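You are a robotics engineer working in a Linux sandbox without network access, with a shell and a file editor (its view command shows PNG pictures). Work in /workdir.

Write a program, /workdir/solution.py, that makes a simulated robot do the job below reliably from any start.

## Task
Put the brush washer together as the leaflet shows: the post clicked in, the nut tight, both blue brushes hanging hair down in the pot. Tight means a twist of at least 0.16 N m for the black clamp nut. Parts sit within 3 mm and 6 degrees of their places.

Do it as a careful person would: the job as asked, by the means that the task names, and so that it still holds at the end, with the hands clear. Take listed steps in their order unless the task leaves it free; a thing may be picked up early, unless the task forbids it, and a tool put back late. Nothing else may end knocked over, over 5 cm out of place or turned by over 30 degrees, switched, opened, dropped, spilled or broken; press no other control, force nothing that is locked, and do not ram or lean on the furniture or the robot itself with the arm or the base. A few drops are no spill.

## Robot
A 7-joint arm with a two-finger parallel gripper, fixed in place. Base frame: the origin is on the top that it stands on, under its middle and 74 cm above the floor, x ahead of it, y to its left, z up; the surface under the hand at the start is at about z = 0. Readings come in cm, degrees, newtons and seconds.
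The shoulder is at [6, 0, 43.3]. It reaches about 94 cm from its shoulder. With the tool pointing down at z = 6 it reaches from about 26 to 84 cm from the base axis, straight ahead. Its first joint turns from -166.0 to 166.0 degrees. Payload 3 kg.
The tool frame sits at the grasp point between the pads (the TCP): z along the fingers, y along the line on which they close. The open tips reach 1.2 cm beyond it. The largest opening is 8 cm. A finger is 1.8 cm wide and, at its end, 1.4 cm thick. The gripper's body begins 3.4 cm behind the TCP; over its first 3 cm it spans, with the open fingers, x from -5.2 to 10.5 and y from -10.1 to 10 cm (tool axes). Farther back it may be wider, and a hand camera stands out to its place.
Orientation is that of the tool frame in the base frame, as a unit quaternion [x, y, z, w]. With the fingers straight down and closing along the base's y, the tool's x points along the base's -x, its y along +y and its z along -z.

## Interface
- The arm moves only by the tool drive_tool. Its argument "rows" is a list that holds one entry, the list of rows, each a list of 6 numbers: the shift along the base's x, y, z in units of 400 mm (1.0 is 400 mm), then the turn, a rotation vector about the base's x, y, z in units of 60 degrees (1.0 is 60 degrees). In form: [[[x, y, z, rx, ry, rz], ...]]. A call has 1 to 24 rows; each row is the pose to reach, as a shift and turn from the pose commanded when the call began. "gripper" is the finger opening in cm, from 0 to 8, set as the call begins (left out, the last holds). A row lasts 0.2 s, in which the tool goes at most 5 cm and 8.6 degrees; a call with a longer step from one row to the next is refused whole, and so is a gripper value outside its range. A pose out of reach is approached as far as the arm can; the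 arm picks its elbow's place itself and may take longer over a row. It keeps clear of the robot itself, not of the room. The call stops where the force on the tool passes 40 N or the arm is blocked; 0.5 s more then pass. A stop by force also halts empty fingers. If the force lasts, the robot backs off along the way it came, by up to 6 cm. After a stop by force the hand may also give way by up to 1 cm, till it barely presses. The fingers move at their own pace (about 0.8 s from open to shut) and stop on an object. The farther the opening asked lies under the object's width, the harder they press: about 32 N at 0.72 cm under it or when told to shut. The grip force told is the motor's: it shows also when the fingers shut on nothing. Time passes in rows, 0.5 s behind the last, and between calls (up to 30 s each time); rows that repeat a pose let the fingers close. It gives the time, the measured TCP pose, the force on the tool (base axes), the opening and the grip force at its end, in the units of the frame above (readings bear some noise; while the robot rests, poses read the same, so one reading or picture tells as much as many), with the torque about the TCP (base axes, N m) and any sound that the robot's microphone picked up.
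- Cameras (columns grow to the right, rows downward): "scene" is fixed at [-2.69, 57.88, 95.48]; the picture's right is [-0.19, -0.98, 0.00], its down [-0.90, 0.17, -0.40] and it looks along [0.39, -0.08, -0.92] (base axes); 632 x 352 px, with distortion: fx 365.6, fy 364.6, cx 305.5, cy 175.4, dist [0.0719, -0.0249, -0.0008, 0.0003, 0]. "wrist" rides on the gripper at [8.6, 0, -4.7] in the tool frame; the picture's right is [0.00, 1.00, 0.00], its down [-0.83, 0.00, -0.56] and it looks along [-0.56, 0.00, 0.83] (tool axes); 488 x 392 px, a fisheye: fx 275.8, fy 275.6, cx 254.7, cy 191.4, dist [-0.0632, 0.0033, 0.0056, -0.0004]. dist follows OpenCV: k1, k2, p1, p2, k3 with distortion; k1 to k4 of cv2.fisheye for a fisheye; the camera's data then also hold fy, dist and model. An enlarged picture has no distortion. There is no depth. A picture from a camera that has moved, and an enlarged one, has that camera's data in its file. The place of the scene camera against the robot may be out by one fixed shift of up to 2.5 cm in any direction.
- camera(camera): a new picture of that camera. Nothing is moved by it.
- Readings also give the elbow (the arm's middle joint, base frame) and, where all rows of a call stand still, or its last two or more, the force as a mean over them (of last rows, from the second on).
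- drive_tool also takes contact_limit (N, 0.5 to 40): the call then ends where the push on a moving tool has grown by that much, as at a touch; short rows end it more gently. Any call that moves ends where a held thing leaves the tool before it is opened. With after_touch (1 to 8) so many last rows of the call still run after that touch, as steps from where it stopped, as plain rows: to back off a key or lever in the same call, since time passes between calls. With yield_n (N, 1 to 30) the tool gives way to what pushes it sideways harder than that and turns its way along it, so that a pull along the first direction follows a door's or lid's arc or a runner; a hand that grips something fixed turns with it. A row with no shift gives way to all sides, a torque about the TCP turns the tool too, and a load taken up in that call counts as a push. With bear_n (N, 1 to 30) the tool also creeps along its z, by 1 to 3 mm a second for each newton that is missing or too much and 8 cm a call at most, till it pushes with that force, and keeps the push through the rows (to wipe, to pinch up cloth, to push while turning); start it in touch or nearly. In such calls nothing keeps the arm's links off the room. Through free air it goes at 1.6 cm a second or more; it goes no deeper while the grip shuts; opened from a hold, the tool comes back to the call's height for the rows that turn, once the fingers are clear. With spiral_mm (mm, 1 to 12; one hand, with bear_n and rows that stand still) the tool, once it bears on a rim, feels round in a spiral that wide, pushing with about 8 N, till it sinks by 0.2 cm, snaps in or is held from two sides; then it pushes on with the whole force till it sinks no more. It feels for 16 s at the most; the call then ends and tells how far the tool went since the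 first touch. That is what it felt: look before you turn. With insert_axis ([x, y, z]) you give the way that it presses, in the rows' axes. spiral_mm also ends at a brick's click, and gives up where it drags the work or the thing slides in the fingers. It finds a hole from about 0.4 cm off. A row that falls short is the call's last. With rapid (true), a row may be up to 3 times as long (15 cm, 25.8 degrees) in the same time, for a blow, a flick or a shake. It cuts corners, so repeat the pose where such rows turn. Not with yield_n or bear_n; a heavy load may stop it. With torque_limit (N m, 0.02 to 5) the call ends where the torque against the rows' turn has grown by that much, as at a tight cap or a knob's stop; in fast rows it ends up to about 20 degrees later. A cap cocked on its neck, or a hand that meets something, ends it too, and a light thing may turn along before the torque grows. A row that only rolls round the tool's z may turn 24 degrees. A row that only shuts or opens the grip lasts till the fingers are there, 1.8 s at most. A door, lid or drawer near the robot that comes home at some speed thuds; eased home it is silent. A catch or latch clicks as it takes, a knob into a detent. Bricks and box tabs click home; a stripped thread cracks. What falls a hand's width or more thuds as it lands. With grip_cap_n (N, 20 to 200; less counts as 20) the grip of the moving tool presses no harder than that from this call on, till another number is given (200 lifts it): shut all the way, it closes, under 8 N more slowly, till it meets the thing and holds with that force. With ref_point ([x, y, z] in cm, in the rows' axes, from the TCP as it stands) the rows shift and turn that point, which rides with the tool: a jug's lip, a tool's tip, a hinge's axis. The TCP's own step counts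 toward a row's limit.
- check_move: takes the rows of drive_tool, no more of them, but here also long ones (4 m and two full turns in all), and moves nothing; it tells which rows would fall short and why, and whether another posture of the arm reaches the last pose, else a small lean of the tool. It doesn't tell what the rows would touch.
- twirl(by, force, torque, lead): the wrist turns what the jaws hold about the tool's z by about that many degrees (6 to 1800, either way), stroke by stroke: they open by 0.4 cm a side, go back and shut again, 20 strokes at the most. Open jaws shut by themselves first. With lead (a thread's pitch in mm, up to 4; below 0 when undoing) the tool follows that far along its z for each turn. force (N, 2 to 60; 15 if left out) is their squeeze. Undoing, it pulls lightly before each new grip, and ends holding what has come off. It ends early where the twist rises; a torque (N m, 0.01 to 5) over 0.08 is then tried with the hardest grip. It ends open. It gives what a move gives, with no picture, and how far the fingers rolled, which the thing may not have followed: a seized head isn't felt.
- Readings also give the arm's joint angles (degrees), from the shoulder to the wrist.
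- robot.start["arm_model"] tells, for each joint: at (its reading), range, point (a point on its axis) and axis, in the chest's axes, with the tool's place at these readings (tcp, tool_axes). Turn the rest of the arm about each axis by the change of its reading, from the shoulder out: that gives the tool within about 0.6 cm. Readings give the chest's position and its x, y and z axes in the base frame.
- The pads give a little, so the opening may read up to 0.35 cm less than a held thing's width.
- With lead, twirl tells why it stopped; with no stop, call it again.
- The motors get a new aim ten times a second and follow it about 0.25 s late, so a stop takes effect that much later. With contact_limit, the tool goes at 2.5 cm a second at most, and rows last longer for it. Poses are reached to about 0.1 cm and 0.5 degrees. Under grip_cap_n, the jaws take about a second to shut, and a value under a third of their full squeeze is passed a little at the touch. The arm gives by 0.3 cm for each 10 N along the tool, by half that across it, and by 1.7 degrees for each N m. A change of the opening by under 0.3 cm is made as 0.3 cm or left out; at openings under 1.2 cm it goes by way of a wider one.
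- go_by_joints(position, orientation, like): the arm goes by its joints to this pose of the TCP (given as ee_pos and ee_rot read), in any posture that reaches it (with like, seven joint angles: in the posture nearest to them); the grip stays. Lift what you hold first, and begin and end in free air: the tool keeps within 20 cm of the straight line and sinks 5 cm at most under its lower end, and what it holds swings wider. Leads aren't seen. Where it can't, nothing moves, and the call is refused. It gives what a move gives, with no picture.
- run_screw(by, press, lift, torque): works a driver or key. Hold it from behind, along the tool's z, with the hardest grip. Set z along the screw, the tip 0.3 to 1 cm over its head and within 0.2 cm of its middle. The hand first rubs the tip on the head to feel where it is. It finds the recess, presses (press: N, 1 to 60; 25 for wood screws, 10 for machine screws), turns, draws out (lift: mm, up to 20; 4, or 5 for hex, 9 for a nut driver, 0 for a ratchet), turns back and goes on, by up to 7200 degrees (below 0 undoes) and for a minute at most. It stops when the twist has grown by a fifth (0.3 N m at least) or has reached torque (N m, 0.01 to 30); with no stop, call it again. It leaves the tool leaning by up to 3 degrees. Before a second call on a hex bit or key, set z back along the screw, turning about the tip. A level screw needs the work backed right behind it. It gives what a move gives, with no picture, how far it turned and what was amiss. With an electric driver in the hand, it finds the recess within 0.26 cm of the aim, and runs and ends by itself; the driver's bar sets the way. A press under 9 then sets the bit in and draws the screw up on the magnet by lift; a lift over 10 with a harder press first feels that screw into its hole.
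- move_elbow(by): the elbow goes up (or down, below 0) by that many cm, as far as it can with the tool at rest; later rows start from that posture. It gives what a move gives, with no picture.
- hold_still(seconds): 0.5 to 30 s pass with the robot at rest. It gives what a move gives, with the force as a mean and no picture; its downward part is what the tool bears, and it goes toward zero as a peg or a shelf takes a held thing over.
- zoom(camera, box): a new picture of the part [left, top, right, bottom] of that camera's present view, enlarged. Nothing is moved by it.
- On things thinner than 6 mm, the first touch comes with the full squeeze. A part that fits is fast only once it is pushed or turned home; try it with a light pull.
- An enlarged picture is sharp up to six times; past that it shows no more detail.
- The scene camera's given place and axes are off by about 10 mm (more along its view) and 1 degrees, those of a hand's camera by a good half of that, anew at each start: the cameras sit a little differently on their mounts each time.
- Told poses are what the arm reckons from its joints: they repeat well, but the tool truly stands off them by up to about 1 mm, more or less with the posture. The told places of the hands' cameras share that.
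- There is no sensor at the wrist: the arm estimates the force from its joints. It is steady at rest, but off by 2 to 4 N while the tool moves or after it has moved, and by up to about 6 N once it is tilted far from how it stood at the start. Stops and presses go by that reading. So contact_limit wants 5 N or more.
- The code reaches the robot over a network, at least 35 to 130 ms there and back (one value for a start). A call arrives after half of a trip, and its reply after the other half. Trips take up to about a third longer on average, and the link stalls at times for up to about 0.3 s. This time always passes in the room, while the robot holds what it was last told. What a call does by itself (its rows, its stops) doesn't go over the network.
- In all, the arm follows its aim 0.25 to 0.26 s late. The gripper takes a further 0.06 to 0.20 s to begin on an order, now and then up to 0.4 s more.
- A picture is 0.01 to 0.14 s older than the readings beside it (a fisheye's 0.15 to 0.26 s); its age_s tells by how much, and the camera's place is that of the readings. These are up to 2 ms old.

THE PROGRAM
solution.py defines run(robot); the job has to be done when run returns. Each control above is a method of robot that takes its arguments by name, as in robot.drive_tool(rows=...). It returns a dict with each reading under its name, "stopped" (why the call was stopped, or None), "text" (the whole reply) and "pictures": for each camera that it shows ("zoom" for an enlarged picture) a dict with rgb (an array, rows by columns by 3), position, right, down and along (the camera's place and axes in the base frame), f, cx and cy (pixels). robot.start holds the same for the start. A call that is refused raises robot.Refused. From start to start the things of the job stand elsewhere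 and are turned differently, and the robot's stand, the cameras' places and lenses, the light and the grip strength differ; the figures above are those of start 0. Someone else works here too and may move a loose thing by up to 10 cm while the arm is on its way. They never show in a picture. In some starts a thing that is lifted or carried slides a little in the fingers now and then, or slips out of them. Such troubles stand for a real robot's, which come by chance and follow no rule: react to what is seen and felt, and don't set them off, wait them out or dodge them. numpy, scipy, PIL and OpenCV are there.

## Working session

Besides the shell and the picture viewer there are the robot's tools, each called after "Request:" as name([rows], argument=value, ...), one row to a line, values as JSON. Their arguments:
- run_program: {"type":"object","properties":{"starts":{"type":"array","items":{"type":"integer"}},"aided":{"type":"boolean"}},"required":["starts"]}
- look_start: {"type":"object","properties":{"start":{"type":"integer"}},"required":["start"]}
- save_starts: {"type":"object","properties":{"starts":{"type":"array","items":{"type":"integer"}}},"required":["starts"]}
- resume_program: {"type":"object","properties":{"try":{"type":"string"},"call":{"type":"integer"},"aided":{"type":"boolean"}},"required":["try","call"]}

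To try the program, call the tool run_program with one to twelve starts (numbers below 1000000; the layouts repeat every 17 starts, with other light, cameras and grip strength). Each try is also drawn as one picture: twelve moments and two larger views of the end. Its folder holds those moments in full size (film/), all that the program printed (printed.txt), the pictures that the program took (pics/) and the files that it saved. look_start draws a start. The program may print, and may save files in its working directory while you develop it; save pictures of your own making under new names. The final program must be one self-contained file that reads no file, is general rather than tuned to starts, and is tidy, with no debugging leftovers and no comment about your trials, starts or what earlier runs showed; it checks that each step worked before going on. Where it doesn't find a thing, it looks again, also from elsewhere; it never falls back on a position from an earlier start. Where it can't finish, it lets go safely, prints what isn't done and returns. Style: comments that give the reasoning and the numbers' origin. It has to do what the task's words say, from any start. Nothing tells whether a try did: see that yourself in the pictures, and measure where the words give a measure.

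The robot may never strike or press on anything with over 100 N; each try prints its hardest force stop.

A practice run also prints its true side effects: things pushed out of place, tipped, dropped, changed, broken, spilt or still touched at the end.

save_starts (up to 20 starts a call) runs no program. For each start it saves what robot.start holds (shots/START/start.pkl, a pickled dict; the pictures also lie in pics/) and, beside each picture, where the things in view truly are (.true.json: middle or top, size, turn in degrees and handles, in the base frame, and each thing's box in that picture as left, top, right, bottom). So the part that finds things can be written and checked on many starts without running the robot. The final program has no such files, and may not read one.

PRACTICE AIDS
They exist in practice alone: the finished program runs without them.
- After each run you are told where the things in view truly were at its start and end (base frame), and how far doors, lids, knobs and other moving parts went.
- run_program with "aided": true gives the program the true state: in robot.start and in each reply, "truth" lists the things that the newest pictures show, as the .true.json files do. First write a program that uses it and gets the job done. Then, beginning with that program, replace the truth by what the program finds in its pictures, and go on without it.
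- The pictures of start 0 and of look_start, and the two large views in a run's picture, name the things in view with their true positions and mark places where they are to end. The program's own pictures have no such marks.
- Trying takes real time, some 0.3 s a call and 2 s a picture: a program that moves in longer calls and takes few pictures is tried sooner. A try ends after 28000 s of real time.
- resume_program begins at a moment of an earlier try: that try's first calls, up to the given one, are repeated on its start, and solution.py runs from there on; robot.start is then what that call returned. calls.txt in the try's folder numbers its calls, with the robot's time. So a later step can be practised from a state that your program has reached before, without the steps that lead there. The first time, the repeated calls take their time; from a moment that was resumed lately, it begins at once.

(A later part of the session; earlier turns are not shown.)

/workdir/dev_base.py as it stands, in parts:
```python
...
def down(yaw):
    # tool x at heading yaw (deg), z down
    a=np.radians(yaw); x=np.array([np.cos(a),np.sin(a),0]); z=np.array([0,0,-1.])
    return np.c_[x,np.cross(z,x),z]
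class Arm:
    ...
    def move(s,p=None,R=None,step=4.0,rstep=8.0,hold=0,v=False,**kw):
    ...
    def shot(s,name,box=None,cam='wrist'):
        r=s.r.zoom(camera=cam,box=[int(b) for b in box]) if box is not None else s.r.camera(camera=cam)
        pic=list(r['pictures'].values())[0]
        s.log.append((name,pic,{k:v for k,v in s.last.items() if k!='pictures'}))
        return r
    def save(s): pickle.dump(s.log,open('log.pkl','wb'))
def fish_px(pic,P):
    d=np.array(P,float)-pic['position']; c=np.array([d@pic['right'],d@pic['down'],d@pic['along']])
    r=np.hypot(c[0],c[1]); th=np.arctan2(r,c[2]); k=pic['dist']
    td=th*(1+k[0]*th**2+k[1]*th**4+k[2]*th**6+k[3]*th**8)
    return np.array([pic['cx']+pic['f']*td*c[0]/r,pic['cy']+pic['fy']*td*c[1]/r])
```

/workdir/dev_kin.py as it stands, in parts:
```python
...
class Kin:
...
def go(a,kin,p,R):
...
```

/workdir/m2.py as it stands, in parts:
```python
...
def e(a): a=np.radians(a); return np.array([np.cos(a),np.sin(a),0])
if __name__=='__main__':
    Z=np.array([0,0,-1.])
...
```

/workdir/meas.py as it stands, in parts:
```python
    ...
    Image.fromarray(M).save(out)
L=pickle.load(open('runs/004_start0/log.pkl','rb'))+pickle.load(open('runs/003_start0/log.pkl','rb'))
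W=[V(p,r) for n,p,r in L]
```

View /workdir/tmp/a.png

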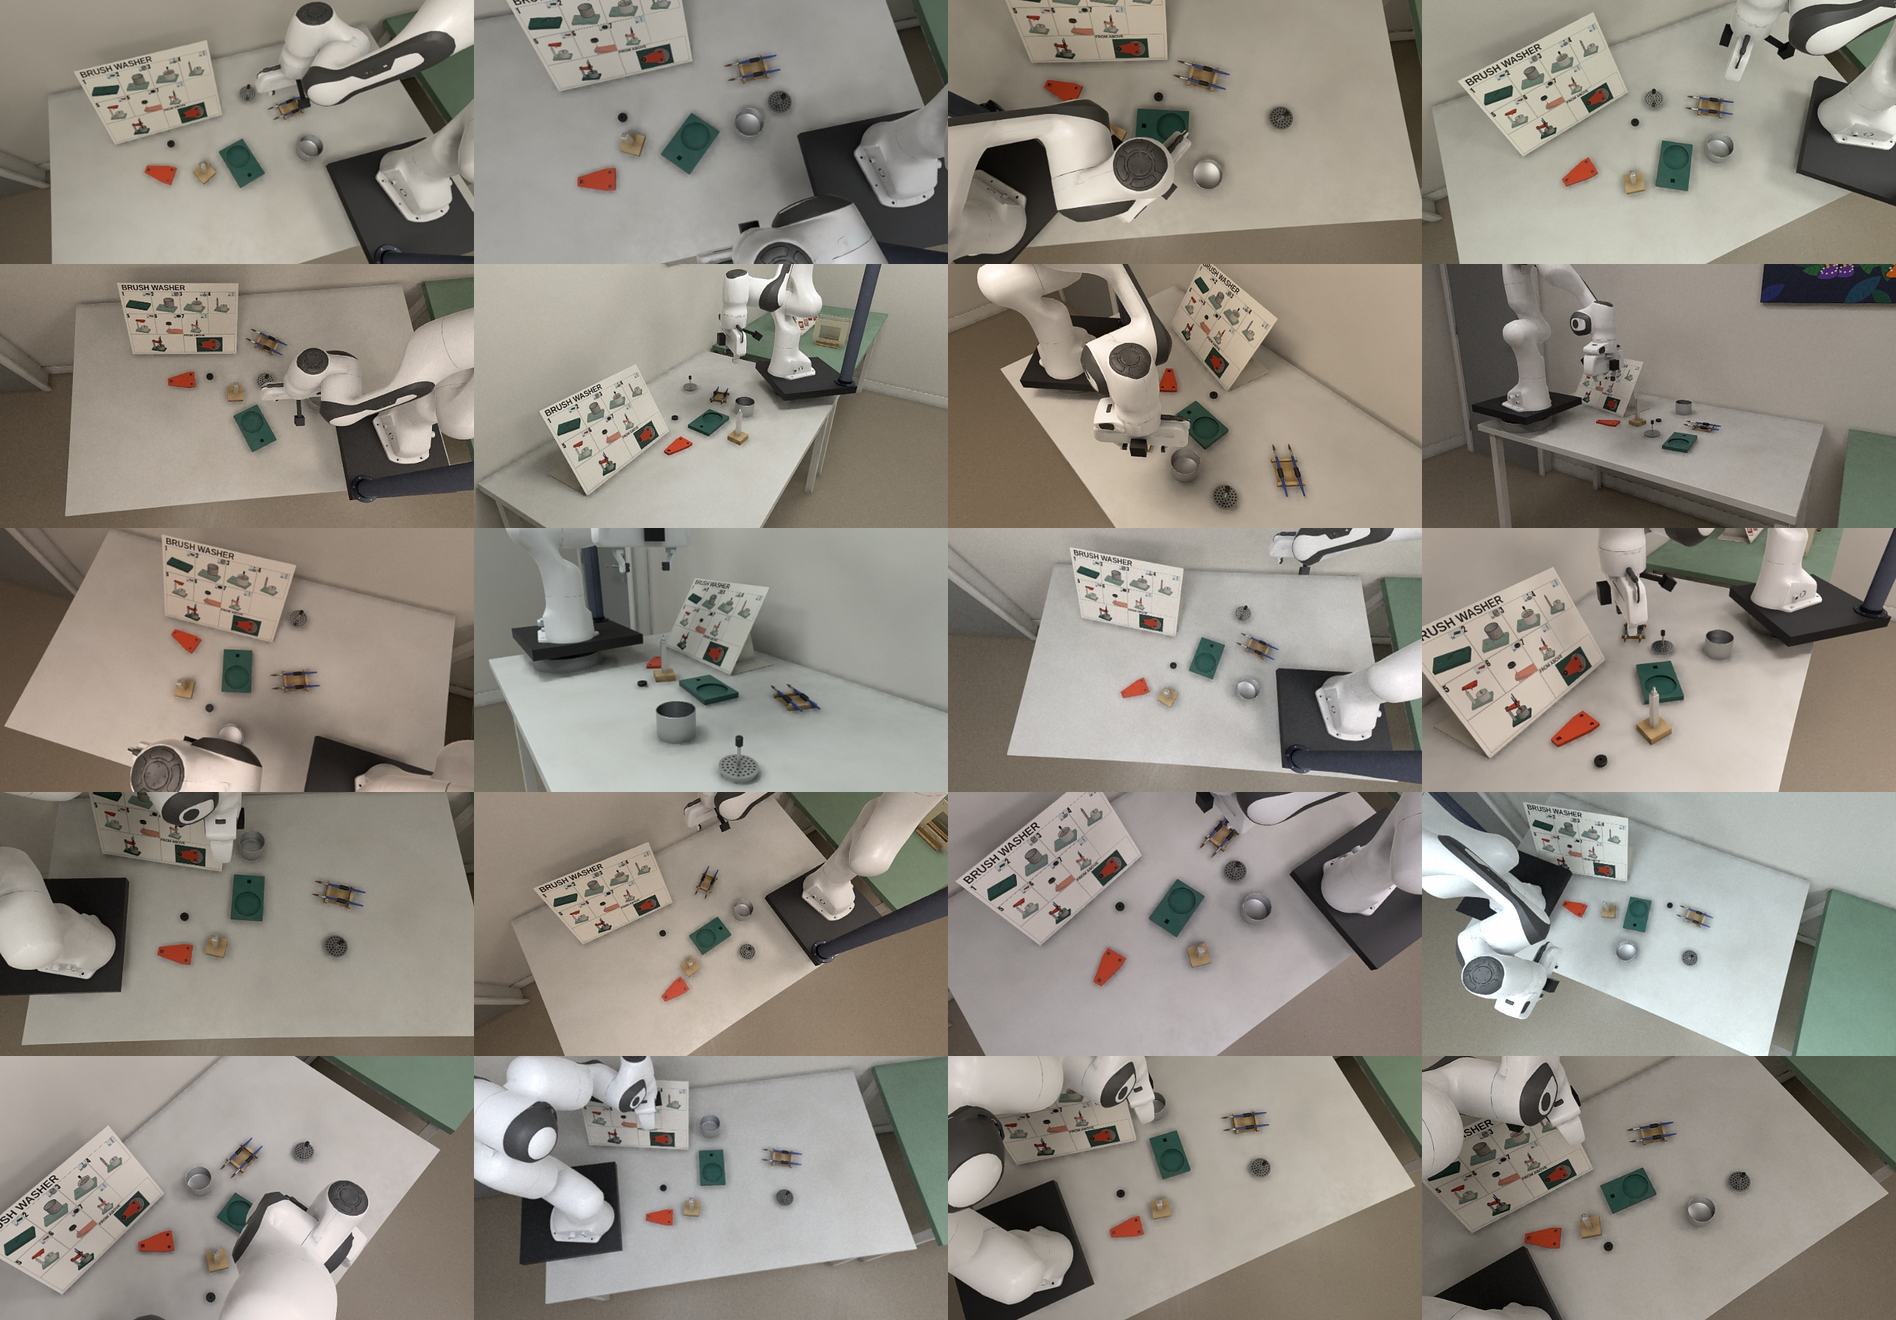

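```bash
cd /workdir; cat > dev_util.py <<'E'
def box_for(pic,P,rad):
    c=fish_px(pic,P); h=rad/np.linalg.norm(np.array(P)-pic['position'])*276
    return [max(0,c[0]-h),max(0,c[1]-h),min(488,c[0]+h),min(392,c[1]+h)]
def e(a): a=np.radians(a); return np.array([np.cos(a),np.sin(a),0])
Z=np.array([0,0,1.])
def brief(r):
    print('   |',' ; '.join(l for l in r['text'].split('\n') if not l.startswith(('chest','elbow','joint','ee_rot'))))
def tru(r,*names):
    for t in r.get('truth',[]):
        if any(n in t['name'] for n in names): print('   T',t['name'],t['centre'],t['yaw'],t['tilt'],t['foot_top_z'])
def grip(a,w,**kw):
    a.last=a.r.drive_tool(rows=[[[0]*6]],gripper=w,**kw); brief(a.last)
E
cat dev_base.py dev_kin.py dev_util.py > solution.py; cat >> solution.py <<'E'
def run(robot):
    a=Arm(robot); kin=Kin(robot.start)
    F=np.array([24.972,48.146,0]); fy=14.75; dz=-.14
    rec=F+2.5*e(fy); soc=F-5.48*e(fy)
    def at(P,z): return np.array([P[0],P[1],z+dz])
    def look(n,*zs):
        r=a.shot(n); pic=r['pictures']['wrist']
        for P,rad in zs: a.shot(n+'_z',box_for(pic,P,rad))
        return r
    try:
        # pot
        P=np.array([23.1,23.1,0])+4.15*e(0); R=down(270)
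        go(a,kin,at(P,28),R); a.move(at(P,14),gripper=3); look('pot_pre',([23.1,23.1,5],6))
        a.move(at(P,5),contact_limit=10); grip(a,0); brief(robot.hold_still(seconds=.5))
        a.move(at(P,12),hold=2); brief(a.last); tru(look('pot_held'),'pot')
        a.move(at(P,20))
        R=down(195); P=rec+4.15*e(195+90)
        go(a,kin,at(P,20),R); a.move(at(P,8),hold=2); tru(look('pot_over'),'pot')
        a.move(at(P,5.5),step=.3,contact_limit=6); brief(a.last); grip(a,3); a.move(at(P,18)); tru(look('pot_done'),'pot','foot')
        # sieve
        P=np.array([52.4,37.2,0]); R=down(180)
        a.move(at(a.p,24)); go(a,kin,at(P,24),R); a.move(at(P,15),gripper=3.5); look('sieve_pre',(at(P,3),5))
        a.move(at(P,6.2),contact_limit=10); grip(a,0); a.move(at(P,20),hold=2); brief(a.last); tru(look('sieve_held',(at(P,14),4.5)),'sieve')
        go(a,kin,at(rec,20),down(195)); a.move(at(rec,15)); look('sieve_over'); a.move(at(rec,9)); a.move(at(rec,6.8),step=.3,contact_limit=6); brief(a.last); grip(a,3.5); a.move(at(rec,20)); tru(look('sieve_done'),'sieve','pot')
        # post
        P=np.array([25.15,61.95,0]); R=down(208)
        a.move(at(a.p,24)); go(a,kin,at(P,24),R); a.move(at(P,20)); look('post_pre',(at(P,12),2.5),(at(P,2),5))
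        a.move(at(P,11.0),contact_limit=10); grip(a,0); look('post_grip'); a.move(at(P,13),step=.4,hold=2); brief(a.last); a.move(at(P,17),hold=2); brief(a.last)
        tru(look('post_held',(at(P,7.5),2)),'post','block')
        a.move(at(soc,17),down(fy+180)); a.move(at(soc,12.8),hold=2); tru(look('post_over',(at(soc,2.2),2.2)),'post')
        a.move(at(soc,10.5),step=.2,contact_limit=6); brief(a.last); tru(look('post_in',(at(soc,2.2),2.2)),'post')
        for i in range(3):
            a.move(a.p-.35*Z,step=.1,hold=2); brief(a.last); tru(a.shot('p'),'post')
        look('post_home',(at(soc,2.2),2.2))
        a.move(np.array(a.last['ee_pos'])+.1*Z,hold=2); brief(a.last)
        grip(a,3.5); a.move(at(soc,22)); tru(look('post_done',(at(soc,12),2.5)),'post','foot')
    finally: a.save()
E
```

```text
(no output)
```

Request:
run_program(starts=[0], aided=true)

```text
start 0: the program ran to its end; ended at 70 s after 67 calls; force stops 0; side effects: none; picture: runs/006_start0/film.png
truly, at the start (base frame, cm): brush washer foot middle [25.0, 48.1, 0.9], turned 15.0 degrees; steel rinsing pot middle [23.1, 23.1, 3.0], turned -81.0 degrees; rinsing sieve middle [52.4, 37.2, 3.5], turned -28.0 degrees; red brush hanger middle [29.5, 77.6, 0.5], turned -120.0 degrees; blue wash brush middle [39.2, 23.1, 1.6], turned 7.0 degrees; blue wash brush middle [44.0, 23.7, 1.6], turned 7.0 degrees; square washer post middle [25.1, 62.0, 7.3], turned -62.0 degrees; black clamp nut middle [39.4, 71.6, 0.7], turned -122.0 degrees; double brush rest middle [41.7, 22.8, 0.8], turned -83.0 degrees
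truly, at the end (base frame, cm): brush washer foot middle [25.0, 48.1, 0.9], turned 15.0 degrees; steel rinsing pot middle [23.1, 23.0, 3.0], turned -81.0 degrees; rinsing sieve middle [27.4, 48.8, 4.5], turned -13.0 degrees; red brush hanger middle [29.5, 77.6, 0.5], turned -120.0 degrees; blue wash brush middle [39.2, 23.1, 1.6], turned 7.0 degrees; blue wash brush middle [44.0, 23.7, 1.6], turned 7.0 degrees; square washer post middle [19.7, 46.7, 7.1], turned -75.0 degrees; black clamp nut middle [39.4, 71.6, 0.7], turned -122.0 degrees; small peg block middle [25.1, 62.0, 1.0], turned -62.0 degrees; double brush rest middle [41.7, 22.8, 0.8], turned -83.0 degrees; leaflet middle [55.1, 71.1, 13.3], turned -88.0 degrees
e tool got
move [19.67 46.75 10.36] err [-0.01 -0.01  0.47] [ 0.    0.   -0.05] F [-2.1, -0.5, 3.2] w 1.58 32.1 q [74.7, 29.3, -0.7, 136.8, 1.4, 13.8, 58.0] []
   | clock: 60.7 ; ee_pos: [19.66, 46.74, 10.83] ; wrist_force: [-2.1, -0.5, 3.2] ; moment: [-0.03, -0.28, -0.07] ; width: 1.58 ; gripper_force: 32.1 ; stopped in row 11: the force on the tool changed by as much as was asked; the commanded pose now lies on the row's line, as far along as the tool got
   T square washer post [19.7, 46.7, 7.3] -75.0 0 [0.5, 14.0]
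move [19.66 46.74 10.48] err [0.03 0.05 0.34] [-0.11 -0.01 -0.  ] F [-2.6, -1.2, 9.5] w 1.58 32.3 q [74.7, 29.4, -0.8, 136.6, 1.4, 14.2, 58.0] []
   | clock: 62.7 ; ee_pos: [19.69, 46.79, 10.82] ; wrist_force: [-2.6, -1.2, 9.5] ; mean force: [-2.66, -1.34, 9.54] ; moment: [-0.17, -0.28, -0.06] ; width: 1.58 ; gripper_force: 32.3
   T square washer post [19.7, 46.8, 7.2] -75.0 0 [0.5, 14.0]
move [19.66 46.74 10.13] err [0.04 0.07 0.67] [-0.11 -0.01 -0.  ] F [-2.8, -1.9, 16.4] w 1.58 32.5 q [74.7, 29.4, -0.7, 136.6, 1.4, 14.1, 58.0] []
   | clock: 64.6 ; ee_pos: [19.7, 46.81, 10.8] ; wrist_force: [-2.8, -1.9, 16.4] ; mean force: [-2.91, -2.22, 16.39] ; moment: [-0.17, -0.2, -0.04] ; width: 1.58 ; gripper_force: 32.5
   T square washer post [19.7, 46.8, 7.2] -75.0 0 [0.5, 14.0]
move [19.66 46.74  9.78] err [0.05 0.03 0.9 ] [ 0.13 -0.1   0.  ] F [-4.3, -8.7, 26.1] w 1.58 32.4 q [74.6, 29.6, -0.7, 136.7, 1.4, 13.7, 57.9] []
   | clock: 66.5 ; ee_pos: [19.71, 46.77, 10.68] ; wrist_force: [-4.3, -8.7, 26.1] ; mean force: [-4.25, -8.45, 25.72] ; moment: [-0.18, -0.08, -0.02] ; width: 1.58 ; gripper_force: 32.4 ; heard: snap
   T square washer post [19.7, 46.8, 7.1] -75.0 0 [0.4, 13.9]
move [19.71 46.77 10.78] err [ 0.   -0.01 -0.1 ] [ 0.13 -0.1   0.  ] F [-1.6, 0.6, -0.3] w 1.58 31.6 q [74.6, 29.5, -0.7, 136.8, 1.4, 13.5, 58.0] []
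   | clock: 67.9 ; ee_pos: [19.71, 46.76, 10.68] ; wrist_force: [-1.6, 0.6, -0.3] ; mean force: [-1.46, 0.77, 0.2] ; moment: [0.09, -0.13, -0.04] ; width: 1.58 ; gripper_force: 31.6
   | clock: 68.9 ; ee_pos: [19.71, 46.77, 10.82] ; wrist_force: [-1.3, 0.9, 1.9] ; mean force: [-1.52, 0.74, 1.3] ; moment: [-0.01, -0.03, 0.01] ; width: 3.49 ; gripper_force: 0.1
move [19.67 46.75 21.86] err [-0.04 -0.03 -0.04] [ 0.13 -0.1   0.  ] F [-0.2, 1.9, -0.3] w 3.49 0.1 q [74.8, 11.8, -1.0, 140.3, 0.3, 27.7, 58.8] []
   T brush washer foot [25.0, 48.1, 0.9] 15.0 0 [0.0, 1.8]
   T square washer post [19.7, 46.7, 7.1] -75.0 0 [0.4, 13.9]
```

```bash
cd /workdir; cut -c1-330 runs/006_start0/printed.txt | head -52; cat > show.py <<'E'
import sys,pickle,cv2,numpy as np
from PIL import Image
def sheet(ims,out,cols,scale=1):
    h=max(i.shape[0] for i in ims); w=max(i.shape[1] for i in ims)
    M=np.zeros((h*((len(ims)+cols-1)//cols),w*cols,3),np.uint8)
    for k,i in enumerate(ims): M[k//cols*h:k//cols*h+i.shape[0],k%cols*w:k%cols*w+i.shape[1]]=i
    Image.fromarray(cv2.resize(M,None,fx=scale,fy=scale,interpolation=cv2.INTER_AREA)).save(out)
if __name__=='__main__':
    L=pickle.load(open(sys.argv[1]+'/log.pkl','rb')); ims=[]
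    for i,(n,p,r) in enumerate(L):
        if len(sys.argv)>3 and not any(k in n for k in sys.argv[3:]): continue
        if n=='p': continue
        im=p['rgb'].copy(); cv2.putText(im,f'{i} {n}',(60,20),0,.6,(255,0,255),2); ims.append(im)
    sheet(ims,'tmp/a.png',4,float(sys.argv[2]))
E
python3 show.py runs/006_start0 0.8 pot_pre pot_held sieve_held post
```

```text
no ik [27.25 23.1  27.86] 0.7537562735001142
move [27.25 23.1  13.86] err [-0.02 -0.01  0.03] [-0.11 -0.11 -0.11] F [0.1, 0.9, 0.8] w 2.99 0.0 q [40.1, 10.7, 1.6, 168.2, -21.0, 1.2, 62.8] []
STOP stopped in row 3: the force on the tool changed by as much as was asked; the commanded pose now lies on the row's line, as far along as the tool got
move [27.25 23.1   4.86] err [ 0.03 -0.03  2.36] [0. 0. 0.] F [-0.8, 2.9, 2.1] w 2.99 0.0 q [51.0, 28.6, -8.1, 162.6, -19.5, -11.7, 63.1] []
   | clock: 6.9 ; ee_pos: [27.27, 23.06, 7.22] ; wrist_force: [-0.4, 1.5, 0.9] ; mean force: [-0.71, 1.82, 2.17] ; moment: [-0.11, -0.11, -0.01] ; width: 0.0 ; gripper_force: 25.2
   | clock: 8.0 ; ee_pos: [27.28, 23.06, 7.22] ; wrist_force: [-0.3, 1.7, 0.6] ; mean force: [-0.45, 1.55, 0.88] ; moment: [-0.13, -0.11, -0.01] ; width: 0.0 ; gripper_force: 24.5
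move [27.25 23.1  11.86] err [-0.05  0.   -0.02] [0. 0. 0.] F [-1.0, 0.4, -0.4] w 0.0 25.1 q [46.0, 16.4, -4.0, 166.7, -20.7, -3.2, 62.9] []
   | clock: 9.4 ; ee_pos: [27.2, 23.1, 11.84] ; wrist_force: [-1.0, 0.4, -0.4] ; mean force: [-1.17, 0.25, -0.33] ; moment: [-0.09, -0.12, -0.01] ; width: 0.0 ; gripper_force: 25.1
   T steel rinsing pot [23.1, 23.0, 3.0] -81.0 0 [0.0, 6.0]
move [27.25 23.1  19.86] err [ 0.01  0.01 -0.01] [ 0.11  0.   -0.11] F [-1.0, 2.0, 1.1] w 0.0 24.8 q [30.3, -6.3, 19.7, 171.3, 8.5, 14.7, 41.7] []
go 12.2 [28.5 44.8 19.9] [-0.01  0.06 -0.07] [0.1  0.13 0.06] [ 64.  16.  -1. 137.   0.  26.  48.] [62.7, 16.5, 0.7, 137.1, -0.1, 26.5, 48.3] None
move [28.46 44.77  7.86] err [ 0.01 -0.02 -0.02] [0.21 0.14 0.06] F [0.7, 1.3, 1.1] w 0.0 24.7 q [62.6, 35.4, 0.6, 132.3, -0.6, 12.2, 48.6] []
   T steel rinsing pot [23.1, 23.0, 3.0] -81.0 0 [0.0, 6.0]
move [28.46 44.77  5.36] err [ 0.04 -0.03  0.  ] [0.21 0.14 0.06] F [1.3, 0.5, 0.7] w 0.0 24.6 q [62.6, 39.5, 0.5, 130.5, -0.6, 9.9, 48.6] []
   | clock: 16.3 ; ee_pos: [28.5, 44.74, 5.36] ; wrist_force: [1.3, 0.5, 0.7] ; moment: [0.13, 0.05, 0.2] ; width: 0.0 ; gripper_force: 24.6
   | clock: 17.6 ; ee_pos: [28.5, 44.74, 5.37] ; wrist_force: [1.4, 0.5, 0.7] ; mean force: [1.3, 0.54, 0.58] ; moment: [0.13, 0.07, 0.2] ; width: 2.99 ; gripper_force: 0.1
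move [28.46 44.77 17.86] err [-0.   -0.05  0.01] [0.21 0.14 0.06] F [-0.3, 2.6, -0.1] w 2.99 0.1 q [62.1, 19.2, 1.1, 137.0, -0.4, 23.6, 48.5] []
   T brush washer foot [25.0, 48.1, 0.9] 15.0 0 [0.0, 1.8]
   T steel rinsing pot [23.1, 23.0, 3.0] -81.0 0 [0.0, 6.0]
move [28.46 44.77 23.86] err [-0.05 -0.02  0.  ] [0.21 0.14 0.06] F [-0.4, 0.0, 0.8] w 2.99 0.1 q [61.7, 10.7, 1.6, 137.5, -0.2, 31.7, 48.4] []
go 22.4 [52.4 37.2 23.9] [-0.06  0.08  0.06] [ 0.11 -0.23  0.23] [ 39.  23.  -0. 118.   0.  39.  39.] [38.7, 23.0, 0.1, 117.8, -0.1, 38.9, 38.6] None
move [52.4  37.2  14.86] err [-0.01  0.03  0.  ] [ 0.23 -0.23  0.23] F [-0.3, -0.1, -0.3] w 3.49 0.1 q [38.5, 34.0, 0.2, 116.6, -0.3, 29.2, 38.7] []
move [52.4  37.2   6.06] err [0.02 0.   0.06] [ 0.11 -0.23  0.23] F [-1.0, 1.3, 1.0] w 3.49 0.0 q [38.5, 46.1, 0.2, 111.8, -0.3, 21.9, 38.7] []
   | clock: 29.8 ; ee_pos: [52.43, 37.2, 6.12] ; wrist_force: [-0.8, 1.5, 1.1] ; mean force: [-0.84, 1.37, 1.16] ; moment: [-0.01, -0.12, 0.04] ; width: 1.37 ; gripper_force: 32.2
move [52.4  37.2  19.86] err [0.04 0.01 0.04] [ 0.23 -0.23  0.23] F [2.2, 0.8, 2.1] w 1.37 31.5 q [38.4, 27.7, 0.4, 117.7, -0.3, 34.4, 38.7] []
   | clock: 31.5 ; ee_pos: [52.44, 37.21, 19.9] ; wrist_force: [2.2, 0.8, 2.1] ; mean force: [1.22, 1.2, 2.18] ; moment: [-0.01, 0.02, -0.04] ; width: 1.37 ; gripper_force: 31.5
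   T rinsing sieve [52.4, 37.2, 17.3] -28.0 0 [13.8, 20.8]
go 34.0 [27.4 48.8 19.9] [ 0.1  -0.01  0.02] [0.   0.   0.17] [ 66.  20.   0. 131.  -0.  29.  52.] [65.0, 20.1, 1.2, 130.8, -0.9, 29.1, 51.7] None
move [27.39 48.78 14.86] err [-0.03  0.01  0.02] [-0.11 -0.01  0.17] F [-1.1, 1.8, -1.2] w 1.37 32.0 q [65.1, 27.2, 1.1, 129.6, -1.4, 23.2, 52.2] []
move [27.39 48.78  8.86] err [-0.01 -0.01  0.  ] [0.   0.   0.17] F [0.3, 0.5, 1.3] w 1.37 32.5 q [65.3, 36.3, 0.8, 126.7, -1.8, 17.0, 52.5] []
STOP stopped in row 8: the force on the tool changed by as much as was asked; the commanded pose now lies on the row's line, as far along as the tool got
move [27.39 48.78  6.66] err [0.02 0.02 0.46] [0.   0.   0.17] F [0.4, 2.4, 1.4] w 1.37 31.9 q [65.4, 39.1, 0.7, 125.5, -1.9, 15.4, 52.6] []
   | clock: 39.3 ; ee_pos: [27.41, 48.8, 7.12] ; wrist_force: [0.4, 2.4, 1.4] ; moment: [-0.28, 0.05, -0.14] ; width: 1.37 ; gripper_force: 31.9 ; stopped in row 8: the force on the tool changed by as much as was asked; the commanded pose now lies on the row's line, as far along as the tool got
   | clock: 40.5 ; ee_pos: [27.41, 48.8, 7.11] ; wrist_force: [0.3, 2.6, 0.6] ; mean force: [0.45, 2.49, 0.66] ; moment: [-0.28, 0.04, -0.15] ; width: 3.46 ; gripper_force: 0.1
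move [27.39 48.78 19.86] err [-0.07 -0.08  0.  ] [0. 0. 0.] F [-1.3, 1.2, 0.8] w 3.46 0.1 q [64.6, 20.0, 1.7, 131.1, -1.3, 28.9, 52.2] []
   T steel rinsing pot [23.1, 23.0, 3.0] -81.0 0 [0.0, 6.0]
   T rinsing sieve [27.4, 48.8, 4.5] -13.0 0 [1.0, 8.0]
move [27.39 48.78 23.86] err [-0.07 -0.07 -0.04] [ 0.02 -0.11 -0.11] F [0.0, 1.3, 0.1] w 3.46 0.1 q [64.2, 14.8, 2.1, 131.2, -1.1, 33.9, 52.0] []
go 44.3 [25.2 62.  23.9] [-0.01  0.03  0.  ] [ 0.14 -0.08  0.13] [ 73.  31.  -0. 105.   0.  44.  45.] [72.9, 30.8, -0.1, 104.8, 0.1, 44.3, 44.7] None
move [25.15 61.95 19.86] err [-0.02 -0.02  0.02] [-0.03  0.11  0.02] F [-1.3, 2.9, 1.4] w 3.46 0.1 q [72.7, 35.0, 0.1, 104.6, -0.1, 40.5, 44.9] []
move [25.15 61.95 10.86] err [-0.01  0.    0.05] [-0.03  0.11  0.02] F [-0.4, 2.0, 0.1] w 3.46 0.0 q [72.5, 45.7, 0.4, 101.6, -0.5, 32.8, 45.1] []
   | clock: 51.1 ; ee_pos: [25.14, 61.93, 10.89] ; wrist_force: [-0.3, 1.8, 0.3] ; mean force: [-0.24, 1.9, 0.29] ; moment: [-0.03, -0.04, 0.2] ; width: 1.58 ; gripper_force: 32.2
move [25.15 61.95 12.86] err [0.   0.03 0.02] [-0.14  0.08  0.02] F [-0.9, 1.5, 0.0] w 1.58 32.1 q [72.4, 43.2, 0.4, 102.5, -0.5, 34.3, 45.1] []
   | clock: 53.1 ; ee_pos: [25.15, 61.98, 12.88] ; wrist_force: [-0.9, 1.5, 0.0] ; mean force: [-0.84, 1.66, -0.01] ; moment: [0.05, -0.28, -0.18] ; width: 1.58 ; gripper_force: 32.1
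move [25.15 61.95 16.86] err [-0.04 -0.08 -0.01] [-0.14  0.08  0.02] F [-2.0, 2.6, 1.7] w 1.58 31.9 q [72.3, 38.3, 0.6, 104.1, -0.6, 37.7, 45.2] []
   | clock: 54.4 ; ee_pos: [25.11, 61.87, 16.85] ; wrist_force: [-2.0, 2.6, 1.7] ; mean force: [-1.91, 1.88, 1.92] ; moment: [-0.22, -0.27, 0.0] ; width: 1.58 ; gripper_force: 31.9
   T square washer post [25.1, 61.9, 13.3] -62.0 0 [6.6, 20.0]
   T small peg block [25.1, 62.0, 1.0] -62.0 0 [0.0, 2.0]
move [19.67 46.75 16.86] err [-0.03  0.02  0.02] [ 0.01 -0.11 -0.05] F [-0.1, 2.0, 0.6] w 1.58 32.2 q [75.3, 19.4, -1.4, 139.3, 1.1, 21.2, 58.3] []
move [19.67 46.75 12.66] err [-0.05 -0.01  0.05] [ 0.01 -0.11 -0.05] F [-1.4, 0.1, 1.8] w 1.58 32.4 q [74.9, 26.1, -0.9, 137.8, 1.3, 15.9, 58.1] []
   T square washer post [19.6, 46.7, 9.1] -75.0 0 [2.4, 15.9]
STOP stopped in row 11: the force on the tool changed by as much as was asked; the commanded pose now lies on the row's line, as far along as the tool got
```

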